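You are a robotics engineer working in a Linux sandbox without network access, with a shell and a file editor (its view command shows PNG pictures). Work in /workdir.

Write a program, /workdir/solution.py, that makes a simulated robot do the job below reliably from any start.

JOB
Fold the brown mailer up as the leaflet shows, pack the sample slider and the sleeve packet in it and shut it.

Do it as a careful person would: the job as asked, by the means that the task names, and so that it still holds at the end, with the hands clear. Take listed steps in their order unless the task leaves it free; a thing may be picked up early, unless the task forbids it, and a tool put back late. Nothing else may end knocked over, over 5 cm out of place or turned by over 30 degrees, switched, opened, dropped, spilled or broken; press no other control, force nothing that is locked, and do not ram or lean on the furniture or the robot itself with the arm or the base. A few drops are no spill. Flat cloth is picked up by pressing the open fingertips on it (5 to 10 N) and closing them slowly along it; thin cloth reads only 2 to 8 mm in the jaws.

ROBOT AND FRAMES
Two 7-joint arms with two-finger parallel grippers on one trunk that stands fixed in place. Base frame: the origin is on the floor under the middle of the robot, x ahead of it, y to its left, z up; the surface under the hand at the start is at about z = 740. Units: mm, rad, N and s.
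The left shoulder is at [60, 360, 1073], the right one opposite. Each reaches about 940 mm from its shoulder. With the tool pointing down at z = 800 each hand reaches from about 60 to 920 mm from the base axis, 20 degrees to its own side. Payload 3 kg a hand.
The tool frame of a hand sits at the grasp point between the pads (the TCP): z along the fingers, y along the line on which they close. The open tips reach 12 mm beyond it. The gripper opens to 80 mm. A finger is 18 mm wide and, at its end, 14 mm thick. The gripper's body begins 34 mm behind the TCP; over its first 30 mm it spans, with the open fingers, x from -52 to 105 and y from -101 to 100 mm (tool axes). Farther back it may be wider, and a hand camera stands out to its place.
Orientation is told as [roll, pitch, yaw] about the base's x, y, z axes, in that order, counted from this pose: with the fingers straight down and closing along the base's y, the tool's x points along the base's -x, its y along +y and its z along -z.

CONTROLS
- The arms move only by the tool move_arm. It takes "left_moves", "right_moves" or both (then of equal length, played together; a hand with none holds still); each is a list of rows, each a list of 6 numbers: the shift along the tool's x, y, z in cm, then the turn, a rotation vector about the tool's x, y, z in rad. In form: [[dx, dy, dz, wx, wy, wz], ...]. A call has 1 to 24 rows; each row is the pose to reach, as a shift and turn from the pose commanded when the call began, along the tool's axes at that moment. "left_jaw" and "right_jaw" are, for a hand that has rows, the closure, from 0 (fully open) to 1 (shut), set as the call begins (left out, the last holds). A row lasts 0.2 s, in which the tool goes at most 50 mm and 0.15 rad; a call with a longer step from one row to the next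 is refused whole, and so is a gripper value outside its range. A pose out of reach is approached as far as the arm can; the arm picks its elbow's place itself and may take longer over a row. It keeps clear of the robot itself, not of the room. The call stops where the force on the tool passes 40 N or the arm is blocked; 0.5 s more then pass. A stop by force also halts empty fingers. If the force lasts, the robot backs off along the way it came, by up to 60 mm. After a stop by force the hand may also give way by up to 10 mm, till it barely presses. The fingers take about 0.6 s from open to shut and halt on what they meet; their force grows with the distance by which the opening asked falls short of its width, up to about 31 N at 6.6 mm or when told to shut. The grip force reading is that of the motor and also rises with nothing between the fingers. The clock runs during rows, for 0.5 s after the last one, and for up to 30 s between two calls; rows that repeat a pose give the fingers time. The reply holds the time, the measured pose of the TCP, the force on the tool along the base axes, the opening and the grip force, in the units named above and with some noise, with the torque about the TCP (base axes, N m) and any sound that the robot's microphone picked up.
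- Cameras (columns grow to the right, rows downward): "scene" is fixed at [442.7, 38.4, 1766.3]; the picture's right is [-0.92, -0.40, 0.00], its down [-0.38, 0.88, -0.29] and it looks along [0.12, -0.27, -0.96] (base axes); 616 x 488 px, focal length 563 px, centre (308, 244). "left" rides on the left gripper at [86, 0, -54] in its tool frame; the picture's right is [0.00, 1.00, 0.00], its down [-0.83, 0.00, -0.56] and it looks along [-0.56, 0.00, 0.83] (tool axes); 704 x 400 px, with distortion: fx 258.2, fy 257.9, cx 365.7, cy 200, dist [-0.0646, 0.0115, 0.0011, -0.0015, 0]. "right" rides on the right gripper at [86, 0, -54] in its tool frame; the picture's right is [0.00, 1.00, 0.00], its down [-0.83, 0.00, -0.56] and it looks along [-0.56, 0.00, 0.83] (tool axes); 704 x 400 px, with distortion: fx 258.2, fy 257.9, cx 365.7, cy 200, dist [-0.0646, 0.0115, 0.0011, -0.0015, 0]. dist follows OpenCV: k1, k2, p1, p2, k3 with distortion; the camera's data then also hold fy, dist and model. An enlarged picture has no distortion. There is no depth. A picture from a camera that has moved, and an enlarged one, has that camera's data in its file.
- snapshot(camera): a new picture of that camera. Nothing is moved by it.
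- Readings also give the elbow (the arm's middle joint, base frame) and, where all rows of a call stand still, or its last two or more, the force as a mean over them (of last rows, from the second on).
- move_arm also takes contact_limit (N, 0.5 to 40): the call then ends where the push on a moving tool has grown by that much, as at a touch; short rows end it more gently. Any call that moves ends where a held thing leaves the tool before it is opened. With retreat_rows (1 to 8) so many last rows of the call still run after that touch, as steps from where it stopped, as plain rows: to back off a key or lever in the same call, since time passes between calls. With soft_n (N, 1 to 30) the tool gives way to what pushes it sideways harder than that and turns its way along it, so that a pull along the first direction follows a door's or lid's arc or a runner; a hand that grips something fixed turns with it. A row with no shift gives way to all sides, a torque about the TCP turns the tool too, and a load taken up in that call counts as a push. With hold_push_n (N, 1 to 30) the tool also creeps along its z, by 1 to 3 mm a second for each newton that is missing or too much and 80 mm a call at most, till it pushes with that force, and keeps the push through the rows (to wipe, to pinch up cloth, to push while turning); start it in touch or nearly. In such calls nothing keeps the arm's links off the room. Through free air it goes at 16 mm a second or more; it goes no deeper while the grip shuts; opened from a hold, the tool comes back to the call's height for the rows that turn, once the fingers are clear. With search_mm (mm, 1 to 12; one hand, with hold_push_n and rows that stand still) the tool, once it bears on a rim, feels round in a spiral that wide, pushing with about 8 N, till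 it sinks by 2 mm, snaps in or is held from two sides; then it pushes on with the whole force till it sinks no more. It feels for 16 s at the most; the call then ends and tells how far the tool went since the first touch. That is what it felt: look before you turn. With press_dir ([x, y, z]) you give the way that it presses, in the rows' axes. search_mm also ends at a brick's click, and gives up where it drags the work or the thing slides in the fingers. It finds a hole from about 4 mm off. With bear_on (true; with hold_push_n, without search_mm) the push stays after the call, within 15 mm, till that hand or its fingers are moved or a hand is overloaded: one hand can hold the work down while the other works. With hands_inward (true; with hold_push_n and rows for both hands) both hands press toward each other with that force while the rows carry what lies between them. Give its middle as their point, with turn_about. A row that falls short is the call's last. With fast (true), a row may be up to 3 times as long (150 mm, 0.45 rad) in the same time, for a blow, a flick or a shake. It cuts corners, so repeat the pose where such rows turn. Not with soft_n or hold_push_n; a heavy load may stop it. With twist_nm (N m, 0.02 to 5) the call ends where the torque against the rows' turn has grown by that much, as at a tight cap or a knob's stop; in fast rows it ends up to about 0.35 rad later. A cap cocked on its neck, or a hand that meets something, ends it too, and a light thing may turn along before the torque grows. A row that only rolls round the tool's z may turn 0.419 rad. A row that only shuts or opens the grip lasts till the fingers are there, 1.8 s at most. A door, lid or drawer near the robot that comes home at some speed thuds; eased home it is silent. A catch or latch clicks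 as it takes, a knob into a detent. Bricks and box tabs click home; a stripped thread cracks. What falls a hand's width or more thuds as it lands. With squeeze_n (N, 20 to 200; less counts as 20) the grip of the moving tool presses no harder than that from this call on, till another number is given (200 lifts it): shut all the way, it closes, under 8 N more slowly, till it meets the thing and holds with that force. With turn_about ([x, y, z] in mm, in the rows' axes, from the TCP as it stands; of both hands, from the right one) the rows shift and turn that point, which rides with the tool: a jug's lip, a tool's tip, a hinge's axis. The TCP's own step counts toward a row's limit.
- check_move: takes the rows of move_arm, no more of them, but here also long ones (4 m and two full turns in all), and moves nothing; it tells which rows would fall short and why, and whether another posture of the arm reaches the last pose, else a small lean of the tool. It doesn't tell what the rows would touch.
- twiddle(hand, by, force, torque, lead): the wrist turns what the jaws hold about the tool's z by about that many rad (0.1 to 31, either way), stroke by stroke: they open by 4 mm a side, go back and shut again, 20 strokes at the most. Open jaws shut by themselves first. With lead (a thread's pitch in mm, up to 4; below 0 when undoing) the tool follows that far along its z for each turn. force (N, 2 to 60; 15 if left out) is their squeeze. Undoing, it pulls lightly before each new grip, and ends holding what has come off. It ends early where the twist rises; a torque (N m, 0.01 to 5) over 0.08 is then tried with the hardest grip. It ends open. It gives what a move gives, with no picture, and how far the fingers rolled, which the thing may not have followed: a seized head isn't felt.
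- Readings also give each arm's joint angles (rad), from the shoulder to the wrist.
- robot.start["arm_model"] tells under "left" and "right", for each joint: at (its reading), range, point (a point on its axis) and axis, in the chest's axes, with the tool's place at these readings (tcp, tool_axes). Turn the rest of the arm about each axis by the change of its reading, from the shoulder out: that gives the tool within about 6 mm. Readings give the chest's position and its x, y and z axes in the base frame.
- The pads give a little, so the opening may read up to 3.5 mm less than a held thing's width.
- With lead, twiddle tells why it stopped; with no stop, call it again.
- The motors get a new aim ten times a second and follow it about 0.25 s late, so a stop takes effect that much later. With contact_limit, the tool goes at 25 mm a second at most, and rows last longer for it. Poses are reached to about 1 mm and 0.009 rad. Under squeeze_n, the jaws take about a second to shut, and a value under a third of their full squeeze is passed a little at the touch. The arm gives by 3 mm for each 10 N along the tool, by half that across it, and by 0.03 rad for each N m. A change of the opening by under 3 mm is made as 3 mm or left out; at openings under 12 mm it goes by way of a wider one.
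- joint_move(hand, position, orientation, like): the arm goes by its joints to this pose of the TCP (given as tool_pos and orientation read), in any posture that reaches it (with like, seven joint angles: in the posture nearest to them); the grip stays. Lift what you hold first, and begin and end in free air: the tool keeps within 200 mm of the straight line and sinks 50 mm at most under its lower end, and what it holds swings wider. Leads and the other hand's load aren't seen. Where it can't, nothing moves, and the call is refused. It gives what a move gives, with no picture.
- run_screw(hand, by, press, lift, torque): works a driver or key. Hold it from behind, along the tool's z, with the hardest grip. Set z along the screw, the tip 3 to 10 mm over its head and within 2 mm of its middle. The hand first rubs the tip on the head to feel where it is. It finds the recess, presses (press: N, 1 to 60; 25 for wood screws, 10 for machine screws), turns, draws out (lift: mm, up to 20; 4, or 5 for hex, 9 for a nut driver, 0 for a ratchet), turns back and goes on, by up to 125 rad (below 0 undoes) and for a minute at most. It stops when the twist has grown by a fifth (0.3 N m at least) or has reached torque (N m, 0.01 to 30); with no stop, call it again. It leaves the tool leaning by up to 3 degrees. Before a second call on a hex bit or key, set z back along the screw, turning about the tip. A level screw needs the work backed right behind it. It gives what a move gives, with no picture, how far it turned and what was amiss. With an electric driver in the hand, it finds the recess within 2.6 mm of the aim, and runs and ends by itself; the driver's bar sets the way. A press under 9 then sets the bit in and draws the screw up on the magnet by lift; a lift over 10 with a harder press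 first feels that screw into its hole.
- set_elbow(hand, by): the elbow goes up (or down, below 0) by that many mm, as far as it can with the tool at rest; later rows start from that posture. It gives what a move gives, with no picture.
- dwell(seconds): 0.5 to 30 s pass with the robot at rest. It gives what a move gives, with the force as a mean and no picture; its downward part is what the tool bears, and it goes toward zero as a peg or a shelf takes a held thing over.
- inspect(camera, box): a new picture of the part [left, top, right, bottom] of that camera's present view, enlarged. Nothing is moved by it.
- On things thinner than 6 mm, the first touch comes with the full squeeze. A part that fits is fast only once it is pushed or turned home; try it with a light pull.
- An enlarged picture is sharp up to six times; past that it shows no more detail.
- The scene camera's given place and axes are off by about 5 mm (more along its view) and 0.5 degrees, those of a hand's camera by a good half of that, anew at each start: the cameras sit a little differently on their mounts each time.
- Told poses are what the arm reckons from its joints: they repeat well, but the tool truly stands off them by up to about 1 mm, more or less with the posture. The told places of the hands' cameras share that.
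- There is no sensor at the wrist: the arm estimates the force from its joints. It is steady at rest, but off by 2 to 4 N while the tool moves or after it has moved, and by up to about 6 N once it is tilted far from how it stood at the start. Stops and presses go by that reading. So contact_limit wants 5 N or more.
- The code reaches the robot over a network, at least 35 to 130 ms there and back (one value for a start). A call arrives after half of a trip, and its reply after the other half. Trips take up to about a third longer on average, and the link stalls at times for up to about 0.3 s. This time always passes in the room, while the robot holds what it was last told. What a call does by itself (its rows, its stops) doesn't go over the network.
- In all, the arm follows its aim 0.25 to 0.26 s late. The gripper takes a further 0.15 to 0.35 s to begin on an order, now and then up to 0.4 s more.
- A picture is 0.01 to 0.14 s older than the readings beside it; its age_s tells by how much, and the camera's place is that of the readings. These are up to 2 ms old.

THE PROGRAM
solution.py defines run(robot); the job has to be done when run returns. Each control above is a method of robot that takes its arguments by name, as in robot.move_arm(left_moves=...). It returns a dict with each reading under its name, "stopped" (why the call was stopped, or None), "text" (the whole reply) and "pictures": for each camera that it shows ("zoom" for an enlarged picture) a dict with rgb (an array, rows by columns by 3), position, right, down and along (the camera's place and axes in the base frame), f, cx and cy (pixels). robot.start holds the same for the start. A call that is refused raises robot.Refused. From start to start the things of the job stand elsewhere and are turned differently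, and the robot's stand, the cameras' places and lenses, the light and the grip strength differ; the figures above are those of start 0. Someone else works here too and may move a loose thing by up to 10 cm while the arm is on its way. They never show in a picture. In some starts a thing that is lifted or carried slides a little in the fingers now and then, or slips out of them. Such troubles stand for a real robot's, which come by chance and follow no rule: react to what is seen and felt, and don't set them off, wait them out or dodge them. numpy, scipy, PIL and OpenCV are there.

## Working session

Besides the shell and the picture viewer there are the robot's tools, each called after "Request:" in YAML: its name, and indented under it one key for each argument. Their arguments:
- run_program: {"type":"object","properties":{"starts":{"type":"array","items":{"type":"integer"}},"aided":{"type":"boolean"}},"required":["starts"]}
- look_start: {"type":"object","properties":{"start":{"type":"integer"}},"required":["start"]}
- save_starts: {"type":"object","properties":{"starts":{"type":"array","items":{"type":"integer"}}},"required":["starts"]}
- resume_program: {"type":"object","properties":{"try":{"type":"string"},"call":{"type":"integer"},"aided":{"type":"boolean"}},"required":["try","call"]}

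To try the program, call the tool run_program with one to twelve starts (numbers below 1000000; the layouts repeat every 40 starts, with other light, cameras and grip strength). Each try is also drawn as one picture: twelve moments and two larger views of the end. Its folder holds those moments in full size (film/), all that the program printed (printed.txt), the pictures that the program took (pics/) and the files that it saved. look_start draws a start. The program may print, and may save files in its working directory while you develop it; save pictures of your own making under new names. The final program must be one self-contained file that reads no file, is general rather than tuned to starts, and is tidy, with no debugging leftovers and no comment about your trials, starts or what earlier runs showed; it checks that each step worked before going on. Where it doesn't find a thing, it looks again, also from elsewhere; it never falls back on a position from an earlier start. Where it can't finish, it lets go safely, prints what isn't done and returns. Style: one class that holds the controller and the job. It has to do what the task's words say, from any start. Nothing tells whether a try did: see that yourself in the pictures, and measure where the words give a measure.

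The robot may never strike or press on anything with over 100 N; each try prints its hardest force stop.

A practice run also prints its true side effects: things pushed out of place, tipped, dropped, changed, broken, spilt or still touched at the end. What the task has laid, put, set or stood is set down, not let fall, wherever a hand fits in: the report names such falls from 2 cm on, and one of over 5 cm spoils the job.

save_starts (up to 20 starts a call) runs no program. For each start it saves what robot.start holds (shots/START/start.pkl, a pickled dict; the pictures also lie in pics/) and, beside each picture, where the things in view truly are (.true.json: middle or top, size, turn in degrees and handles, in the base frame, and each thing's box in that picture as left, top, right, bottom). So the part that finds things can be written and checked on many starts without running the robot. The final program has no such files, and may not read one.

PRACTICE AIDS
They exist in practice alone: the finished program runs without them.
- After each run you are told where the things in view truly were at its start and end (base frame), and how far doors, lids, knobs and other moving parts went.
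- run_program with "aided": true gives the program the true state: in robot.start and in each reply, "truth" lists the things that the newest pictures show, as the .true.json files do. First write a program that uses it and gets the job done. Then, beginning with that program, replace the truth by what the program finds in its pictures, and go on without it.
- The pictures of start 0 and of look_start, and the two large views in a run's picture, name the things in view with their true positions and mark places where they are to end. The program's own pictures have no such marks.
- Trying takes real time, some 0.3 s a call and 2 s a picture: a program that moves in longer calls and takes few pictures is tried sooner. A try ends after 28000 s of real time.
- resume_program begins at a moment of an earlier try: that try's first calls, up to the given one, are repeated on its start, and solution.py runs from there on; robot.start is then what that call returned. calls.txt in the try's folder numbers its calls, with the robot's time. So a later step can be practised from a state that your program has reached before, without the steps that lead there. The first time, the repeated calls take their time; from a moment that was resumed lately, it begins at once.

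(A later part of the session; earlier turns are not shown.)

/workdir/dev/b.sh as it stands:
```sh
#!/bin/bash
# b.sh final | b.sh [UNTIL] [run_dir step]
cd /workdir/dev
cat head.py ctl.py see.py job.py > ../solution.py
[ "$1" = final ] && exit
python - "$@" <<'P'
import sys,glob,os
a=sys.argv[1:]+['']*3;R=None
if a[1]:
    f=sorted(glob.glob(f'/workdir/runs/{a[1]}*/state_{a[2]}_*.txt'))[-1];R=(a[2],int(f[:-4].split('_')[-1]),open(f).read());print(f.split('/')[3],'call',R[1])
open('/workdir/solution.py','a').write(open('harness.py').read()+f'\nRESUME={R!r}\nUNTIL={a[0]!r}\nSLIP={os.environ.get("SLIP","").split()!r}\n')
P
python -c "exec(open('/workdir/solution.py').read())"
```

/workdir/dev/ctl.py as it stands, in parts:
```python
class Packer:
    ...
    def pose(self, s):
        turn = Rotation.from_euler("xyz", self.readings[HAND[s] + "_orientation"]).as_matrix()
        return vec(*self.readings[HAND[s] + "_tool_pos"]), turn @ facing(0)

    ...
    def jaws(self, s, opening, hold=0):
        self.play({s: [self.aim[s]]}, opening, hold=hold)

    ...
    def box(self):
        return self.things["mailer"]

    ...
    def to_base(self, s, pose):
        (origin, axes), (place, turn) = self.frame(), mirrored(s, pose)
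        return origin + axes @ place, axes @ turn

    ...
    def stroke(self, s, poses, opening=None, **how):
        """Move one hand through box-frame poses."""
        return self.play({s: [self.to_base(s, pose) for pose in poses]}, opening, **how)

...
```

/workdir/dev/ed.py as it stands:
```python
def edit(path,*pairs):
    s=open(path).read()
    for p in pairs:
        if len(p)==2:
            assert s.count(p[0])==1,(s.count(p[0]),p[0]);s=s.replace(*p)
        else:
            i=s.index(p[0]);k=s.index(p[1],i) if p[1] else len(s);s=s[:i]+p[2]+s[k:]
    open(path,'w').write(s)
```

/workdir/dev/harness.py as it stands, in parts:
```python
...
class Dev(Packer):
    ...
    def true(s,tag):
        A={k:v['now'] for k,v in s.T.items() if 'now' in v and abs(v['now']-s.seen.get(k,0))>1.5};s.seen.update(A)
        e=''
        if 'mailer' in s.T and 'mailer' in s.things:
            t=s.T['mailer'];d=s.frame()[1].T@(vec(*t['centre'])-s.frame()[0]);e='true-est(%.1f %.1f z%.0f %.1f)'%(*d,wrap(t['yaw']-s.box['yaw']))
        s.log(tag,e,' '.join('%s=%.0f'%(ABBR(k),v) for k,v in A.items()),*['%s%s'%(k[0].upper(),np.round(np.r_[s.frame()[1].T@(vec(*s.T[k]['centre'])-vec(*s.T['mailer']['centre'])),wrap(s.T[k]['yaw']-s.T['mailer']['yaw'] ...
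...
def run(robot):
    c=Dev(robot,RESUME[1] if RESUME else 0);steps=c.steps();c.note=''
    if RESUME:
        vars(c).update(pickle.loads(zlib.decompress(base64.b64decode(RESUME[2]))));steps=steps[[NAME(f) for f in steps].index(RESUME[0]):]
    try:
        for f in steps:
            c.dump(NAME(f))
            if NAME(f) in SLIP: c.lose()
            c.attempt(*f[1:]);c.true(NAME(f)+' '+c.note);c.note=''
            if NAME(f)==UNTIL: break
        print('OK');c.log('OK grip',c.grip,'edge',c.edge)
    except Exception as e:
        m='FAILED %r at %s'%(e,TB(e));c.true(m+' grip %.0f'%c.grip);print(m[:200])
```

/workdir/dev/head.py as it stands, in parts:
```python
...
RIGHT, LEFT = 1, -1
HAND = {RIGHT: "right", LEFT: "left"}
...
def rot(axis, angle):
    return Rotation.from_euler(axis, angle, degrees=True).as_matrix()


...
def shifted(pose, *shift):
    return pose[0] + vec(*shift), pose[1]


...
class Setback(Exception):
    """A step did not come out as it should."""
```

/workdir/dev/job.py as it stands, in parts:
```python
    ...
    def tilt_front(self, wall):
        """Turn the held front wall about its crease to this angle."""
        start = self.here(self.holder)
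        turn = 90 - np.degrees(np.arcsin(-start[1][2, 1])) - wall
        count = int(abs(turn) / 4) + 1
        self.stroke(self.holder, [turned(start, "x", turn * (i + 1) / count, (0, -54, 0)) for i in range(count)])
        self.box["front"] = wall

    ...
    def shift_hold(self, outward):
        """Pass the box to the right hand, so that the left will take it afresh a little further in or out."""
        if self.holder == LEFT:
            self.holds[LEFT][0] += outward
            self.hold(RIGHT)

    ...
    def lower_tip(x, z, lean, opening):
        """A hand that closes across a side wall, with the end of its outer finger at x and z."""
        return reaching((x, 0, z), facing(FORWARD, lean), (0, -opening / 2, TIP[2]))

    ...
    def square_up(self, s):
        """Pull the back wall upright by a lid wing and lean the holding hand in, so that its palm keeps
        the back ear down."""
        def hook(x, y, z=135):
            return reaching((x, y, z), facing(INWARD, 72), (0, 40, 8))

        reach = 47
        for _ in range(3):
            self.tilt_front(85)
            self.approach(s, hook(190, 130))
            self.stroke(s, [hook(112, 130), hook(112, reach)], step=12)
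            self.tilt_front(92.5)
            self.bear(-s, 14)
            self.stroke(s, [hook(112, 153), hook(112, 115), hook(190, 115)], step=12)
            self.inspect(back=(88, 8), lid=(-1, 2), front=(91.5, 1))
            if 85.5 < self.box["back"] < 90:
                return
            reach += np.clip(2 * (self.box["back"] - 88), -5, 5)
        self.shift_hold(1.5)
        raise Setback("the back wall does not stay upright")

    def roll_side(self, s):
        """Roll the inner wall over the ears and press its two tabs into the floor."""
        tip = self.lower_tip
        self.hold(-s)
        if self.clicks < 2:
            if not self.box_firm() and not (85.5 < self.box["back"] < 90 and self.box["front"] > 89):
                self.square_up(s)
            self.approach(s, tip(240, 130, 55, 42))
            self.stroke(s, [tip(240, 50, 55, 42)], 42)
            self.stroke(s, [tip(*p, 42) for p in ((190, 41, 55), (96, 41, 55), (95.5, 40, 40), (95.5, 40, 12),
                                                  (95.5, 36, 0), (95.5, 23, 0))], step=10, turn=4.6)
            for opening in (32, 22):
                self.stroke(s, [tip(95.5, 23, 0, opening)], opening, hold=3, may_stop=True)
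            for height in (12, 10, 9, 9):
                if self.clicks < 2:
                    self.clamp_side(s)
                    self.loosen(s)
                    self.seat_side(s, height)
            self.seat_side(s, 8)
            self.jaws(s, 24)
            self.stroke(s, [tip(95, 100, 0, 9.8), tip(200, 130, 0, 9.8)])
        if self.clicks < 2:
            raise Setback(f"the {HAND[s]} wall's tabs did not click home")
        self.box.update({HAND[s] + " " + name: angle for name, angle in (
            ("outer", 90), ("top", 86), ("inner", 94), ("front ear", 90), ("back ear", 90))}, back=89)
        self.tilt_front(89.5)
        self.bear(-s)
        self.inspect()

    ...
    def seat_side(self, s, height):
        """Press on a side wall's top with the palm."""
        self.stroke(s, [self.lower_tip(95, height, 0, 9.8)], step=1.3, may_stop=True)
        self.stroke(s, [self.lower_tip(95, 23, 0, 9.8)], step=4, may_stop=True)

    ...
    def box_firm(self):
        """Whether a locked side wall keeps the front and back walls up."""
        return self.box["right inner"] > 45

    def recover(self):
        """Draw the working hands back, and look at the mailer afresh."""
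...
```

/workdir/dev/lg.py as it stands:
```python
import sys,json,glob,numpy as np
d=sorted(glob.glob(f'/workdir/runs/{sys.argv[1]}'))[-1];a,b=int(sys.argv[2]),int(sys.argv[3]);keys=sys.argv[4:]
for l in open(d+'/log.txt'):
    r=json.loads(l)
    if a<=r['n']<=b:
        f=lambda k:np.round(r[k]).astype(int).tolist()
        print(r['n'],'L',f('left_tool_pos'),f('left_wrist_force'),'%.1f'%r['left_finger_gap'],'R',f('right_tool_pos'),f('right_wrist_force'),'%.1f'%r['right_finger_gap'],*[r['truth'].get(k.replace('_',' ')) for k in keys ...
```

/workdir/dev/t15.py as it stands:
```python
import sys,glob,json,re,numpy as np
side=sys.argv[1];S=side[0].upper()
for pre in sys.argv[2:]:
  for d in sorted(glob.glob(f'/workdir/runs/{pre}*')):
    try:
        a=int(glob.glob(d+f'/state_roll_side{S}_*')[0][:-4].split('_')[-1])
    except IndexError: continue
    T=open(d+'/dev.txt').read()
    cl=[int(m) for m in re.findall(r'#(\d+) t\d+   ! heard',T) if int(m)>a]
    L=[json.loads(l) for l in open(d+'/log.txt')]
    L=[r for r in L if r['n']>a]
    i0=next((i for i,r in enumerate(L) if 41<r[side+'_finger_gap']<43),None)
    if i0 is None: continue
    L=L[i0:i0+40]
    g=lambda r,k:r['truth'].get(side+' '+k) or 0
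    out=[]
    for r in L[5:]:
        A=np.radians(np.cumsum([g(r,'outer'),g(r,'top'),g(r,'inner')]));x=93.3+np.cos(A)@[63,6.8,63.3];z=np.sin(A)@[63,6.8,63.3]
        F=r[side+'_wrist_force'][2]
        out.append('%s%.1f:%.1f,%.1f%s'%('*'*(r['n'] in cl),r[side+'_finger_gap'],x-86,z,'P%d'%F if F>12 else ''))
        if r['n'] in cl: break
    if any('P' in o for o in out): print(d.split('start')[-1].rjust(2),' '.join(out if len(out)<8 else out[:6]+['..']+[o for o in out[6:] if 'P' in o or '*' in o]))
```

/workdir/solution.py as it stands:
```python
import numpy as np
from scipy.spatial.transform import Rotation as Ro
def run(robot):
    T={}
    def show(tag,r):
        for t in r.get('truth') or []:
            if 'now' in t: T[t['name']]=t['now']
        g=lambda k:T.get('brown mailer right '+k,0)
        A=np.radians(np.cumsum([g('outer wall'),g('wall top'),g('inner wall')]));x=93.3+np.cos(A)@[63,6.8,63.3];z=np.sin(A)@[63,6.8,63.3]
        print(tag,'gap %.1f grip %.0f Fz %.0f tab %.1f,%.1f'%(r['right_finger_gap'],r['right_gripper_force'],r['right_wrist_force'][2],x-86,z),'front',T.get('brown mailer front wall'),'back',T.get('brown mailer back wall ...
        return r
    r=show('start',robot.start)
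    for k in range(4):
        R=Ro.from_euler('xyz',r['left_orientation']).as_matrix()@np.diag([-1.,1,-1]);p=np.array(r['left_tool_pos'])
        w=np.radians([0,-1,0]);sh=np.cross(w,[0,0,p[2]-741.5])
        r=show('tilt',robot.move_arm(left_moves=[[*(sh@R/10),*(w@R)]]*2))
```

```bash
cd /workdir/dev; python - <<'P'
from ed import edit
edit('job.py',
('''        """Press on a side wall's top with the palm."""
        self.stroke(s, [self.lower_tip(95, height, 0, 9.8)], step=1.3, may_stop=True)
''','''        """Press on a side wall's top with the palm. Lean the front wall out if its corner may be in the way."""
        self.stroke(s, [self.lower_tip(95, height, 0, 9.8)], step=1.3, may_stop=True)
        if self.clicks < 2 and not self.box_firm():
            self.tilt_front(88.5)
'''),
('''        self.shift_hold(1.5)
        raise Setback("the back wall does not stay upright")
''','''        if self.box[HAND[s] + " top"] < 20:  # beside a wall that is half rolled the other hand has no room
            self.shift_hold(1.5)
            raise Setback("the back wall does not stay upright")
'''),
('''        if self.clicks < 2:
            raise Setback(f"the {HAND[s]} wall's tabs did not click home")
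        self.box.update({HAND[s] + " " + name: angle for name, angle in (
            ("outer", 90), ("top", 86), ("inner", 94), ("front ear", 90), ("back ear", 90))}, back=89)
''','''        folds = [f"{HAND[s]} {name}" for name in ("outer", "top", "inner", "front ear", "back ear")]
        if self.clicks < 2:
            self.box.update(zip(folds, (52, 42, 68)))
            raise Setback(f"the {HAND[s]} wall's tabs did not click home")
        self.box.update(zip(folds, (90, 86, 94, 90, 90)), back=89)
'''),
('''        return self.box["right inner"] > 45''','''        return self.box["right top"] > 65'''))
P
./b.sh raise_sideL 085_start69 roll_sideR; cp ../solution.py /tmp/solA.py
python - <<'P'
s=open('/tmp/solA.py').read()
s=s.replace("RESUME=('roll_sideR', 158,","RESUME=('roll_sideR', 206,")
s=s.replace("    try:\n        for f in steps:\n            c.dump","    c.aim={h:c.pose(h) for h in HAND};c.aim[LEFT]=shifted((c.aim[LEFT][0],rot('y',1.0)@c.aim[LEFT][1]),0,0,-4.4);c.box.update({'right outer':52,'right top':42,'right inner':68,'back':87,'front':91.5});c.recover();c.true(c.note)\n    try:\n        for f in steps:\n            c.dump")
assert "206," in s and "c.recover()" in s
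open('/tmp/solB.py','w').write(s)
P
cp /tmp/solB.py ../solution.py
```

```text
085_start69 call 158
```

Request:
resume_program:
  try: "085_start69"
  call: 206
  aided: true

```text
start 69: the program ran to its end; ended at 641 s after 113 calls; force stops 0; side effects: sample box front is still touched; picture: runs/088_start69/film.png
truly, at the start (base frame, mm): brown mailer middle [541.0, -106.0, 741.0], turned -61.0 degrees; sample slider middle [526.0, 282.0, 749.0], turned 151.0 degrees; brown mailer inside top [544.0, -104.0, 743.0], turned -61.0 degrees; sleeve packet middle [671.0, -377.0, 749.0], turned -68.0 degrees; brown mailer right front ear middle [523.0, -246.0, 741.0], turned to -0.0 degrees (shut 90.0, open 0.0); brown mailer right outer wall middle [602.0, -215.0, 741.0], turned to -0.0 degrees (shut 90.0, open 0.0); brown mailer front wall middle [466.0, -148.0, 741.0], turned to 0.0 degrees (shut 90.0, open 0.0); brown mailer right wall top middle [619.0, -245.0, 741.0], turned to 0.0 degrees (shut 90.0, open 0.0); brown mailer right inner wall middle [636.0, -275.0, 741.0], turned to 0.0 degrees (shut 90.0, open 0.0); brown mailer left lid wing middle [637.0, 69.0, 741.0], turned to 0.0 degrees (shut 90.0, open 0.0); brown mailer left back ear middle [558.0, 34.0, 741.0], turned to 0.0 degrees (shut 90.0, open 0.0); brown mailer right back ear middle [670.0, -164.0, 741.0], turned to 0.0 degrees (shut 90.0, open 0.0); brown mailer left front ear middle [411.0, -48.0, 741.0], turned to -0.0 degrees (shut 90.0, open 0.0); brown mailer back wall middle [615.0, -64.0, 741.0], turned to -0.0 degrees (shut 90.0, open 0.0); brown mailer left inner wall middle [445.0, 63.0, 741.0], turned to 0.0 degrees (shut 90.0, open 0.0); brown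 mailer left wall top middle [462.0, 33.0, 741.0], turned to 0.0 degrees (shut 90.0, open 0.0)
truly, at the end (base frame, mm): brown mailer middle [427.0, -2.0, 742.0], turned -90.0 degrees; sample slider middle [495.0, 269.0, 749.0], turned 119.0 degrees; brown mailer inside top [431.0, -2.0, 743.0], turned -90.0 degrees; sleeve packet middle [671.0, -377.0, 749.0], turned -68.0 degrees; brown mailer right inner wall middle [428.0, -88.0, 774.0], turned to 91.2 degrees (shut 90.0, open 0.0); brown mailer right wall top middle [428.0, -92.0, 805.0], turned to 88.1 degrees (shut 90.0, open 0.0); brown mailer right outer wall middle [428.0, -96.0, 773.0], turned to 89.6 degrees (shut 90.0, open 0.0); brown mailer front wall middle [373.0, -2.0, 773.0], turned to 90.0 degrees (shut 90.0, open 0.0); brown mailer back wall middle [482.0, -2.0, 773.0], turned to 88.1 degrees (shut 90.0, open 0.0); brown mailer right lid wing middle [484.0, -107.0, 857.0], turned to 1.3 degrees (shut 90.0, open 0.0); brown mailer lid middle [485.0, -2.0, 857.0], turned to 0.7 degrees (shut 90.0, open 0.0); brown mailer left front ear middle [397.0, 88.0, 772.0], turned to 90.0 degrees (shut 90.0, open 0.0); brown mailer left back ear middle [458.0, 88.0, 772.0], turned to 90.0 degrees (shut 90.0, open 0.0); brown mailer left outer wall middle [427.0, 113.0, 765.0], turned to 46.7 degrees (shut 90.0, open 0.0); brown mailer tuck flap middle [486.0, -2.0, 937.0], turned to 0.1 degrees (shut 90.0, open 0.0); brown mailer left wall top middle [427.0, 137.0, 790.0], turned to 1.3 degrees (shut 90.0, open 0.0)
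truly, parts that move: brown mailer right front ear turns from 90 (shut) to 0 (open) degrees: -0 at the start, -0 to 90 on the way, 89.5 at the end; brown mailer right outer wall turns from 90 (shut) to 0 (open) degrees: -0 at the start, -0 to 90.4 on the way, 89.6 at the end; brown mailer front wall turns from 90 (shut) to 0 (open) degrees: 0 at the start, 0 to 91.6 on the way, 90 at the end; brown mailer right wall top turns from 90 (shut) to 0 (open) degrees: 0 at the start, 0 to 89.6 on the way, 88.1 at the end; brown mailer right inner wall turns from 90 (shut) to 0 (open) degrees: 0 at the start, 0 to 120.7 on the way, 91.2 at the end; brown mailer left lid wing turns from 90 (shut) to 0 (open) degrees: 0 at the start, -0.3 to 0 on the way, -0.2 at the end; brown mailer left back ear turns from 90 (shut) to 0 (open) degrees: 0 at the start, 0 to 90 on the way, 90 at the end; brown mailer right back ear turns from 90 (shut) to 0 (open) degrees: 0 at the start, 0 to 90 on the way, 89.5 at the end
OK
```

```bash
cd /workdir; cut -c1-220 runs/088_start69/dev.txt; cp /tmp/solA.py solution.py
```

```text
#212 t441 Lbe~91(80) sh0.72 true-est(0.2 -0.0 z2 -0.4) front=92 Lbe=80 Rtop=42 Rinner=68 back=79 Router=51 Rbe=88
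#279 t574   ! heard: click, click
#290 t592 roll_sideR Lbe~91(81) sh0.71 true-est(-0.4 0.2 z2 -0.2) front=89 Rtop=88 Rinner=91 back=88 Router=90
#319 t641 raise_sideL Louter~46(47) sh0.70 true-est(-2.5 -0.5 z2 -0.3) Louter=47 Lbe=90
#319 t641 OK grip 35.6 edge 339.0
```

```bash
cd /workdir; dev/b.sh roll_sideR 085_start73 roll_sideR
```

```text
085_start73 call 170
```

Request:
resume_program:
  try: "085_start73"
  call: 170
  aided: true

```text
start 73: the program ran to its end; ended at 415 s after 36 calls; force stops 0; side effects: sample box front is still touched; picture: runs/089_start73/film.png
truly, at the start (base frame, mm): brown mailer middle [580.0, -64.0, 741.0], turned -65.0 degrees; sample slider middle [539.0, 181.0, 749.0], turned -41.0 degrees; brown mailer inside top [583.0, -62.0, 743.0], turned -65.0 degrees; sleeve packet middle [627.0, -509.0, 749.0], turned 118.0 degrees; brown mailer left lid wing middle [690.0, 103.0, 741.0], turned to 0.0 degrees (shut 90.0, open 0.0); brown mailer left back ear middle [608.0, 74.0, 741.0], turned to 0.0 degrees (shut 90.0, open 0.0); brown mailer lid middle [733.0, 7.0, 741.0], turned to -0.0 degrees (shut 90.0, open 0.0); brown mailer back wall middle [657.0, -28.0, 741.0], turned to -0.0 degrees (shut 90.0, open 0.0); brown mailer tuck flap middle [806.0, 41.0, 741.0], turned to -0.0 degrees (shut 90.0, open 0.0); brown mailer left outer wall middle [527.0, 49.0, 741.0], turned to -0.0 degrees (shut 90.0, open 0.0); brown mailer left wall top middle [513.0, 81.0, 741.0], turned to 0.0 degrees (shut 90.0, open 0.0); brown mailer left inner wall middle [498.0, 112.0, 741.0], turned to 0.0 degrees (shut 90.0, open 0.0); brown mailer right inner wall middle [661.0, -240.0, 741.0], turned to 0.0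 degrees (shut 90.0, open 0.0); brown mailer right wall top middle [647.0, -209.0, 741.0], turned to 0.0 degrees (shut 90.0, open 0.0); brown mailer right front ear middle [551.0, -203.0, 741.0], turned to -0.0 degrees (shut 90.0, open 0.0); brown mailer right lid wing middle [778.0, -88.0, 741.0], turned to 0.0 degrees (shut 90.0, open 0.0)
truly, at the end (base frame, mm): brown mailer middle [467.0, -2.0, 742.0], turned -89.0 degrees; sample slider middle [584.0, 304.0, 749.0], turned -41.0 degrees; brown mailer inside top [471.0, -2.0, 744.0], turned -89.0 degrees; sleeve packet middle [627.0, -509.0, 749.0], turned 118.0 degrees; brown mailer left front ear middle [435.0, 90.0, 772.0], turned to 85.3 degrees (shut 90.0, open 0.0); brown mailer front wall middle [413.0, -3.0, 773.0], turned to 89.5 degrees (shut 90.0, open 0.0); brown mailer left outer wall middle [465.0, 123.0, 742.0], turned to 0.7 degrees (shut 90.0, open 0.0); brown mailer left back ear middle [497.0, 88.0, 773.0], turned to 90.4 degrees (shut 90.0, open 0.0); brown mailer left wall top middle [465.0, 158.0, 743.0], turned to -0.0 degrees (shut 90.0, open 0.0); brown mailer back wall middle [522.0, -1.0, 774.0], turned to 88.3 degrees (shut 90.0, open 0.0); brown mailer left inner wall middle [465.0, 192.0, 743.0], turned to -0.0 degrees (shut 90.0, open 0.0); brown mailer left lid wing middle [524.0, 104.0, 858.0], turned to -0.2 degrees (shut 90.0, open 0.0); brown mailer lid middle [525.0, -1.0, 858.0], turned to -1.3 degrees (shut 90.0, open 0.0); brown mailer right front ear middle [438.0, -92.0, 772.0], turned to 89.5 degrees (shut 90.0, open 0.0); brown mailer right inner wall middle [468.0, -88.0, 774.0], turned to 91.5 degrees (shut 90.0, open 0.0); brown mailer right outer wall middle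 [468.0, -95.0, 774.0], turned to 89.6 degrees (shut 90.0, open 0.0)
truly, parts that move: brown mailer left lid wing turns from 90 (shut) to 0 (open) degrees: 0 at the start, -0.2 to 0.3 on the way, -0.2 at the end; brown mailer left back ear turns from 90 (shut) to 0 (open) degrees: 0 at the start, -0.3 to 160.2 on the way, 90.4 at the end; brown mailer lid turns from 90 (shut) to 0 (open) degrees: -0 at the start, -1.4 to 1.6 on the way, -1.3 at the end; brown mailer back wall turns from 90 (shut) to 0 (open) degrees: -0 at the start, -0 to 137.5 on the way, 88.3 at the end; brown mailer tuck flap turns from 90 (shut) to 0 (open) degrees: -0 at the start, -0 to 0.1 on the way, 0.1 at the end; brown mailer left outer wall turns from 90 (shut) to 0 (open) degrees: -0 at the start, -0 to 7.6 on the way, 0.7 at the end; brown mailer left wall top turns from 90 (shut) to 0 (open) degrees: 0 at the start, 0 to 0 on the way, -0 at the end; brown mailer left inner wall turns from 90 (shut) to 0 (open) degrees: 0 at the start, 0 to 0 on the way, -0 at the end
OK
```

```bash
cd /workdir; cut -c1-220 runs/089_start73/dev.txt; python dev/t15.py right 089; dev/b.sh roll_sideR 083_start60 roll_sideR
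```

```text
#195 t399   ! heard: click, click
#206 t415 roll_sideR Lfe~91(85) sh0.71 true-est(2.5 -0.7 z2 0.2) front=90 back=88 Rbe=90 Router=90 Rinner=92 Rtop=88
#206 t415 OK grip 37.7 edge 388.0
73 9.2:1.0,2.0 9.2:1.0,2.1 15.4:-4.7,2.3 9.5:0.7,2.0 *10.1:-0.2,0.7P22
083_start60 call 208
```

```bash
cd /workdir; python - <<'P'
s=open('solution.py').read()
s=s.replace("RESUME=('roll_sideR', 208,","RESUME=('roll_sideR', 233,")
s=s.replace("    try:\n        for f in steps:\n            c.dump","""    c.aim={h:c.pose(h) for h in HAND};c.aim[LEFT]=shifted((c.aim[LEFT][0],rot('y',1.2)@c.aim[LEFT][1]),0,0,-5)
    d=c.aim[RIGHT][0]-c.to_base(RIGHT,c.lower_tip(95,23,0,9.8))[0];c.box['x']+=d[0];c.box['y']+=d[1];c.box.update(back=88,front=91.5)
    c.seat_side(RIGHT,12);c.true('seat');c.seat_side(RIGHT,8);c.true('seat8');c.jaws(RIGHT,24);c.true('open');return
    try:
        for f in steps:
            c.dump""")
assert "233," in s and "c.seat_side" in s
open('solution.py','w').write(s)
P
```

```text
(no output)
```

Request:
resume_program:
  try: "083_start60"
  call: 233
  aided: true

```text
start 60: the program ran to its end; ended at 502 s after 6 calls; force stops 0; side effects: sample box front is still touched; picture: runs/090_start60/film.png
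truly, at the start (base frame, mm): brown mailer middle [526.0, 55.0, 741.0], turned 51.0 degrees; sample slider middle [704.0, 323.0, 749.0], turned 154.0 degrees; brown mailer inside top [523.0, 57.0, 743.0], turned 51.0 degrees; sleeve packet middle [491.0, -214.0, 749.0], turned 68.0 degrees; brown mailer left front ear middle [520.0, -86.0, 741.0], turned to -0.0 degrees (shut 90.0, open 0.0); brown mailer right lid wing middle [459.0, 243.0, 741.0], turned to 0.0 degrees (shut 90.0, open 0.0); brown mailer left outer wall middle [448.0, -43.0, 741.0], turned to -0.0 degrees (shut 90.0, open 0.0); brown mailer left wall top middle [426.0, -70.0, 741.0], turned to 0.0 degrees (shut 90.0, open 0.0); brown mailer right back ear middle [532.0, 196.0, 741.0], turned to 0.0 degrees (shut 90.0, open 0.0); brown mailer left inner wall middle [404.0, -96.0, 741.0], turned to 0.0 degrees (shut 90.0, open 0.0); brown mailer front wall middle [592.0, 2.0, 741.0], turned to 0.0 degrees (shut 90.0, open 0.0); brown mailer right inner wall middle [647.0, 206.0, 741.0], turned to 0.0 degrees (shut 90.0, open 0.0); brown mailer right wall top middle [626.0, 180.0, 741.0], turned to 0.0 degrees (shut 90.0, open 0.0); brown mailer right outer wall middle [604.0, 152.0, 741.0], turned to -0.0 degrees (shut 90.0, open 0.0); brown mailer left back ear middle [389.0, 19.0, 741.0], turned to 0.0 degrees (shut 90.0, open 0.0); brown mailer lid middle [394.0, 161.0, 741.0], turned to -0.0 degrees (shut 90.0, open 0.0)
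truly, at the end (base frame, mm): brown mailer middle [427.0, 0.0, 742.0], turned -89.0 degrees; sample slider middle [704.0, 323.0, 749.0], turned 154.0 degrees; sleeve packet middle [539.0, -324.0, 749.0], turned 69.0 degrees; brown mailer right inner wall middle [428.0, -86.0, 774.0], turned to 90.8 degrees (shut 90.0, open 0.0); brown mailer right outer wall middle [429.0, -93.0, 774.0], turned to 89.5 degrees (shut 90.0, open 0.0); brown mailer left front ear middle [393.0, 89.0, 772.0], turned to 90.0 degrees (shut 90.0, open 0.0); brown mailer right wall top middle [428.0, -90.0, 805.0], turned to 88.6 degrees (shut 90.0, open 0.0); brown mailer right back ear middle [460.0, -89.0, 773.0], turned to 89.5 degrees (shut 90.0, open 0.0); brown mailer right front ear middle [398.0, -91.0, 773.0], turned to 89.5 degrees (shut 90.0, open 0.0); brown mailer front wall middle [371.0, -1.0, 773.0], turned to 88.2 degrees (shut 90.0, open 0.0); brown mailer left outer wall middle [423.0, 125.0, 742.0], turned to 0.9 degrees (shut 90.0, open 0.0); brown mailer left back ear middle [455.0, 90.0, 773.0], turned to 91.9 degrees (shut 90.0, open 0.0); brown mailer right lid wing middle [488.0, -103.0, 858.0], turned to -1.3 degrees (shut 90.0, open 0.0); brown mailer back wall middle [481.0, 2.0, 774.0], turned to 87.9 degrees (shut 90.0, open 0.0); brown mailer left wall top middle [423.0, 160.0, 743.0], turned to -0.0 degrees (shut 90.0, open 0.0); brown mailer lid middle [485.0, 2.0, 858.0], turned to -1.3 degrees (shut 90.0, open 0.0)
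truly, parts that move: brown mailer left front ear turns from 90 (shut) to 0 (open) degrees: -0 at the start, -0 to 157.9 on the way, 90 at the end; brown mailer right lid wing turns from 90 (shut) to 0 (open) degrees: 0 at the start, -1.4 to 2.2 on the way, -1.3 at the end; brown mailer left outer wall turns from 90 (shut) to 0 (open) degrees: -0 at the start, -0.1 to 7.9 on the way, 0.9 at the end; brown mailer left wall top turns from 90 (shut) to 0 (open) degrees: 0 at the start, 0 to 0 on the way, -0 at the end; brown mailer right back ear turns from 90 (shut) to 0 (open) degrees: 0 at the start, -0.3 to 160.1 on the way, 89.5 at the end; brown mailer left inner wall turns from 90 (shut) to 0 (open) degrees: 0 at the start, 0 to 0 on the way, -0 at the end; brown mailer front wall turns from 90 (shut) to 0 (open) degrees: 0 at the start, -3.2 to 98.9 on the way, 88.2 at the end; brown mailer right inner wall turns from 90 (shut) to 0 (open) degrees: 0 at the start, 0 to 112.2 on the way, 90.8 at the end
```

```bash
cd /workdir; cut -c1-220 runs/090_start60/dev.txt; python dev/lg.py 090_start60 233 245 right_top front back
```

```text
#235 t495   ! heard: click, click
#236 t496 seat true-est(1.0 0.2 z3 0.8) Rinner=96 Router=90 Rtop=84 Rbe=90 front=88 back=88
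#238 t501 seat8 true-est(1.0 0.2 z3 0.8) Rinner=91 Rtop=90
#239 t502 open true-est(1.0 0.2 z2 -0.2) 
233 L [372, 73, 771] [-1, 3, 14] 2.7 R [429, -89, 775] [-2, -1, 2] 9.4 67.7 91.3 87.5
234 L [372, 73, 771] [-1, 4, 14] 2.7 R [430, -89, 773] [-5, -8, 25] 9.8 69.8 91.3 87.5
235 L [370, 73, 771] [5, 0, 14] 2.7 R [430, -89, 772] [-4, -6, 22] 10.1 84.2 87.7 86.7
236 L [370, 73, 771] [0, 3, 16] 2.7 R [429, -89, 774] [-2, -1, -1] 9.6 84.4 87.7 87.8
237 L [370, 72, 771] [0, 0, 16] 2.7 R [429, -89, 771] [-10, -8, 32] 10.3 89.4 87.6 87.8
238 L [370, 73, 771] [1, 4, 14] 2.7 R [428, -90, 774] [-2, 0, -4] 9.6 89.8 88.1 87.9
239 L [370, 72, 771] [2, 1, 14] 2.7 R [429, -89, 775] [-1, -1, 0] 23.6 88.6 88.2 87.9
```

```bash
cd /workdir/dev; mkdir -p bak4; cp head.py ctl.py see.py job.py harness.py bak4/; awk 'length>120{print FILENAME": "FNR": "length}' head.py ctl.py see.py job.py; ./b.sh; tail -3 ../solution.py
```

```text
RESUME=None
UNTIL=''
SLIP=[]
```

Request:
run_program:
  starts: [75,76,77,78,79,80,81,82,83,84,85,86]
  aided: true

```text
start 75: the program ran to its end; ended at 821 s after 413 calls; force stops 0; side effects: none; picture: runs/091_start75/film.png
truly, at the start (base frame, mm): brown mailer middle [487.0, -76.0, 741.0], turned -109.0 degrees; sample slider middle [660.0, 336.0, 749.0], turned 87.0 degrees; brown mailer inside top [491.0, -78.0, 743.0], turned -109.0 degrees; sleeve packet middle [604.0, -437.0, 749.0], turned 118.0 degrees; brown mailer right back ear middle [530.0, -211.0, 741.0], turned to 0.0 degrees (shut 90.0, open 0.0); brown mailer right lid wing middle [614.0, -231.0, 741.0], turned to 0.0 degrees (shut 90.0, open 0.0); brown mailer right wall top middle [436.0, -228.0, 741.0], turned to 0.0 degrees (shut 90.0, open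 0.0); brown mailer right inner wall middle [425.0, -260.0, 741.0], turned to 0.0 degrees (shut 90.0, open 0.0); brown mailer right outer wall middle [447.0, -195.0, 741.0], turned to -0.0 degrees (shut 90.0, open 0.0); brown mailer left inner wall middle [550.0, 107.0, 741.0], turned to 0.0 degrees (shut 90.0, open 0.0); brown mailer left wall top middle [539.0, 75.0, 741.0], turned to 0.0 degrees (shut 90.0, open 0.0); brown mailer back wall middle [568.0, -104.0, 741.0], turned to -0.0 degrees (shut 90.0, open 0.0); brown mailer lid middle [648.0, -131.0, 741.0], turned to -0.0 degrees (shut 90.0, open 0.0); brown mailer left outer wall middle [527.0, 42.0, 741.0], turned to -0.0 degrees (shut 90.0, open 0.0); brown mailer right front ear middle [371.0, -157.0, 741.0], turned to -0.0 degrees (shut 90.0, open 0.0); brown mailer left front ear middle [444.0, 58.0, 741.0], turned to -0.0 degrees (shut 90.0, open 0.0)
truly, at the end (base frame, mm): brown mailer right wall top middle [398.0, 5.0, 805.0], turned to 88.3 degrees (shut 90.0, open 0.0); brown mailer lid middle [488.0, 5.0, 803.0], turned to 90.4 degrees (shut 90.0, open 0.0); brown mailer tuck flap middle [489.0, 56.0, 774.0], turned to 89.2 degrees (shut 90.0, open 0.0); brown mailer front wall middle [489.0, 59.0, 773.0], turned to 89.4 degrees (shut 90.0, open 0.0); brown mailer back wall middle [488.0, -48.0, 773.0], turned to 90.9 degrees (shut 90.0, open 0.0); brown mailer right lid wing middle [407.0, 4.0, 780.0], turned to 91.7 degrees (shut 90.0, open 0.0); brown mailer right outer wall middle [395.0, 5.0, 773.0], turned to 89.6 degrees (shut 90.0, open 0.0); brown mailer left wall top middle [579.0, 5.0, 805.0], turned to 88.7 degrees (shut 90.0, open 0.0); brown mailer left inner wall middle [575.0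, 5.0, 774.0], turned to 90.6 degrees (shut 90.0, open 0.0); brown mailer left outer wall middle [582.0, 5.0, 773.0], turned to 89.6 degrees (shut 90.0, open 0.0)
truly, parts that move: brown mailer right back ear turns from 90 (shut) to 0 (open) degrees: 0 at the start, -0.5 to 159.5 on the way, 89.5 at the end; brown mailer right lid wing turns from 90 (shut) to 0 (open) degrees: 0 at the start, -1.3 to 158.8 on the way, 91.7 at the end; brown mailer right wall top turns from 90 (shut) to 0 (open) degrees: 0 at the start, 0 to 98.6 on the way, 88.3 at the end; brown mailer right inner wall turns from 90 (shut) to 0 (open) degrees: 0 at the start, 0 to 110.3 on the way, 91 at the end; brown mailer right outer wall turns from 90 (shut) to 0 (open) degrees: -0 at the start, -2.7 to 90.4 on the way, 89.6 at the end; brown mailer left inner wall turns from 90 (shut) to 0 (open) degrees: 0 at the start, 0 to 110.1 on the way, 90.6 at the end; brown mailer left wall top turns from 90 (shut) to 0 (open) degrees: 0 at the start, 0 to 98.5 on the way, 88.7 at the end; brown mailer back wall turns from 90 (shut) to 0 (open) degrees: -0 at the start, -0 to 138 on the way, 90.9 at the end
OK

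start 76: the program ran to its end; ended at 844 s after 452 calls; force stops 0; side effects: none; picture: runs/091_start76/film.png
truly, at the start (base frame, mm): brown mailer middle [421.0, -101.0, 741.0], turned -59.0 degrees; sample slider middle [490.0, 164.0, 749.0], turned 137.0 degrees; brown mailer inside top [424.0, -99.0, 743.0], turned -59.0 degrees; sleeve packet middle [549.0, -454.0, 749.0], turned 54.0 degrees; brown mailer left lid wing middle [511.0, 77.0, 741.0], turned to 0.0 degrees (shut 90.0, open 0.0); brown mailer left back ear middle [433.0, 40.0, 741.0], turned to 0.0 degrees (shut 90.0, open 0.0); brown mailer back wall middle [494.0, -57.0, 741.0], turned to -0.0 degrees (shut 90.0, open 0.0); brown mailer lid middle [565.0, -13.0, 741.0], turned to -0.0 degrees (shut 90.0, open 0.0); brown mailer left outer wall middle [356.0, 6.0, 741.0], turned to -0.0 degrees (shut 90.0, open 0.0); brown mailer right inner wall middle [522.0, -267.0, 741.0], turned to 0.0 degrees (shut 90.0, open 0.0); brown mailer left wall top middle [338.0, 35.0, 741.0], turned to 0.0 degrees (shut 90.0, open 0.0); brown mailer tuck flap middle [634.0, 29.0, 741.0], turned to -0.0 degrees (shut 90.0, open 0.0); brown mailer left inner wall middle [320.0, 65.0, 741.0], turned to 0.0 degrees (shut 90.0, open 0.0); brown mailer right wall top middle [504.0, -238.0, 741.0], turned to 0.0 degrees (shut 90.0, open 0.0); brown mailer right lid wing middle [620.0, -103.0, 741.0], turned to 0.0 degrees (shut 90.0, open 0.0); brown mailer right outer wall middle [486.0, -208.0, 741.0], turned to -0.0 degrees (shut 90.0, open 0.0)
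truly, at the end (base frame, mm): brown mailer right wall top middle [401.0, 4.0, 805.0], turned to 89.2 degrees (shut 90.0, open 0.0); brown mailer lid middle [491.0, 4.0, 803.0], turned to 91.2 degrees (shut 90.0, open 0.0); brown mailer front wall middle [491.0, 59.0, 773.0], turned to 89.4 degrees (shut 90.0, open 0.0); brown mailer tuck flap middle [491.0, 56.0, 772.0], turned to 88.4 degrees (shut 90.0, open 0.0); brown mailer back wall middle [492.0, -49.0, 773.0], turned to 91.0 degrees (shut 90.0, open 0.0); brown mailer right lid wing middle [410.0, 3.0, 779.0], turned to 90.7 degrees (shut 90.0, open 0.0); brown mailer right outer wall middle [398.0, 4.0, 773.0], turned to 89.6 degrees (shut 90.0, open 0.0); brown mailer left wall top middle [581.0, 5.0, 805.0], turned to 89.3 degrees (shut 90.0, open 0.0); brown mailer left inner wall middle [578.0, 5.0, 774.0], turned to 90.1 degrees (shut 90.0, open 0.0); brown mailer left outer wall middle [585.0, 5.0, 773.0], turned to 89.6 degrees (shut 90.0, open 0.0)
truly, parts that move: brown mailer left lid wing turns from 90 (shut) to 0 (open) degrees: 0 at the start, 0 to 158.1 on the way, 90.6 at the end; brown mailer left back ear turns from 90 (shut) to 0 (open) degrees: 0 at the start, 0 to 159.4 on the way, 89.5 at the end; brown mailer back wall turns from 90 (shut) to 0 (open) degrees: -0 at the start, -0 to 137.9 on the way, 91 at the end; brown mailer lid turns from 90 (shut) to 0 (open) degrees: -0 at the start, -4.5 to 91.2 on the way, 91.2 at the end; brown mailer left outer wall turns from 90 (shut) to 0 (open) degrees: -0 at the start, -0 to 90.4 on the way, 89.6 at the end; brown mailer right inner wall turns from 90 (shut) to 0 (open) degrees: 0 at the start, 0 to 108.6 on the way, 90.1 at the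 end; brown mailer left wall top turns from 90 (shut) to 0 (open) degrees: 0 at the start, 0 to 99.2 on the way, 89.3 at the end; brown mailer tuck flap turns from 90 (shut) to 0 (open) degrees: -0 at the start, -0 to 104.9 on the way, 88.4 at the end
Trying again: the slider slipped out of the fingers.
OK

start 77: the program ran to its end; ended at 835 s after 411 calls; force stops 0; side effects: none; picture: runs/091_start77/film.png
truly, at the start (base frame, mm): brown mailer middle [578.0, 25.0, 741.0], turned -78.0 degrees; sample slider middle [745.0, 424.0, 749.0], turned -116.0 degrees; brown mailer inside top [582.0, 26.0, 743.0], turned -78.0 degrees; sleeve packet middle [686.0, -331.0, 749.0], turned -147.0 degrees; brown mailer left inner wall middle [539.0, 215.0, 741.0], turned to 0.0 degrees (shut 90.0, open 0.0); brown mailer right front ear middle [518.0, -103.0, 741.0], turned to -0.0 degrees (shut 90.0, open 0.0); brown mailer left wall top middle [546.0, 182.0, 741.0], turned to 0.0 degrees (shut 90.0, open 0.0); brown mailer right inner wall middle [617.0, -165.0, 741.0], turned to 0.0 degrees (shut 90.0, open 0.0); brown mailer right wall top middle [610.0, -132.0, 741.0], turned to 0.0 degrees (shut 90.0, open 0.0); brown mailer left outer wall middle [553.0, 148.0, 741.0], turned to -0.0 degrees (shut 90.0, open 0.0); brown mailer right outer wall middle [603.0, -97.0, 741.0], turned to -0.0 degrees (shut 90.0, open 0.0); brown mailer left front ear middle [473.0, 120.0, 741.0], turned to -0.0 degrees (shut 90.0, open 0.0); brown mailer left back ear middle [638.0, 153.0, 741.0], turned to 0.0 degrees (shut 90.0, open 0.0); brown mailer front wall middle [494.0, 8.0, 741.0], turned to 0.0 degrees (shut 90.0, open 0.0); brown mailer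 right back ear middle [683.0, -70.0, 741.0], turned to 0.0 degrees (shut 90.0, open 0.0); brown mailer left lid wing middle [723.0, 162.0, 741.0], turned to 0.0 degrees (shut 90.0, open 0.0)
truly, at the end (base frame, mm): brown mailer right wall top middle [431.0, 2.0, 805.0], turned to 87.9 degrees (shut 90.0, open 0.0); brown mailer lid middle [522.0, 3.0, 803.0], turned to 90.4 degrees (shut 90.0, open 0.0); brown mailer tuck flap middle [521.0, 54.0, 774.0], turned to 89.2 degrees (shut 90.0, open 0.0); brown mailer front wall middle [521.0, 57.0, 773.0], turned to 89.4 degrees (shut 90.0, open 0.0); brown mailer back wall middle [522.0, -50.0, 773.0], turned to 90.9 degrees (shut 90.0, open 0.0); brown mailer right lid wing middle [440.0, 1.0, 780.0], turned to 90.8 degrees (shut 90.0, open 0.0); brown mailer right outer wall middle [428.0, 2.0, 773.0], turned to 89.6 degrees (shut 90.0, open 0.0); brown mailer left wall top middle [612.0, 4.0, 805.0], turned to 88.5 degrees (shut 90.0, open 0.0); brown mailer left inner wall middle [608.0, 4.0, 774.0], turned to 90.9 degrees (shut 90.0, open 0.0); brown mailer left outer wall middle [615.0, 4.0, 773.0], turned to 89.6 degrees (shut 90.0, open 0.0)
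truly, parts that move: brown mailer left inner wall turns from 90 (shut) to 0 (open) degrees: 0 at the start, 0 to 109.9 on the way, 90.9 at the end; brown mailer right front ear turns from 90 (shut) to 0 (open) degrees: -0 at the start, -0 to 156.2 on the way, 89.5 at the end; brown mailer left wall top turns from 90 (shut) to 0 (open) degrees: 0 at the start, 0 to 99.2 on the way, 88.5 at the end; brown mailer right inner wall turns from 90 (shut) to 0 (open) degrees: 0 at the start, 0 to 110.4 on the way, 91.4 at the end; brown mailer right wall top turns from 90 (shut) to 0 (open) degrees: 0 at the start, 0 to 98.4 on the way, 87.9 at the end; brown mailer left outer wall turns from 90 (shut) to 0 (open) degrees: -0 at the start, -0 to 90.4 on the way, 89.6 at the end; brown mailer right outer wall turns from 90 (shut) to 0 (open) degrees: -0 at the start, -2.6 to 90.4 on the way, 89.6 at the end; brown mailer left front ear turns from 90 (shut) to 0 (open) degrees: -0 at the start, -0 to 159.1 on the way, 89.5 at the end
OK

start 78: the program ran to its end; ended at 720 s after 372 calls; force stops 0; side effects: none; picture: runs/091_start78/film.png
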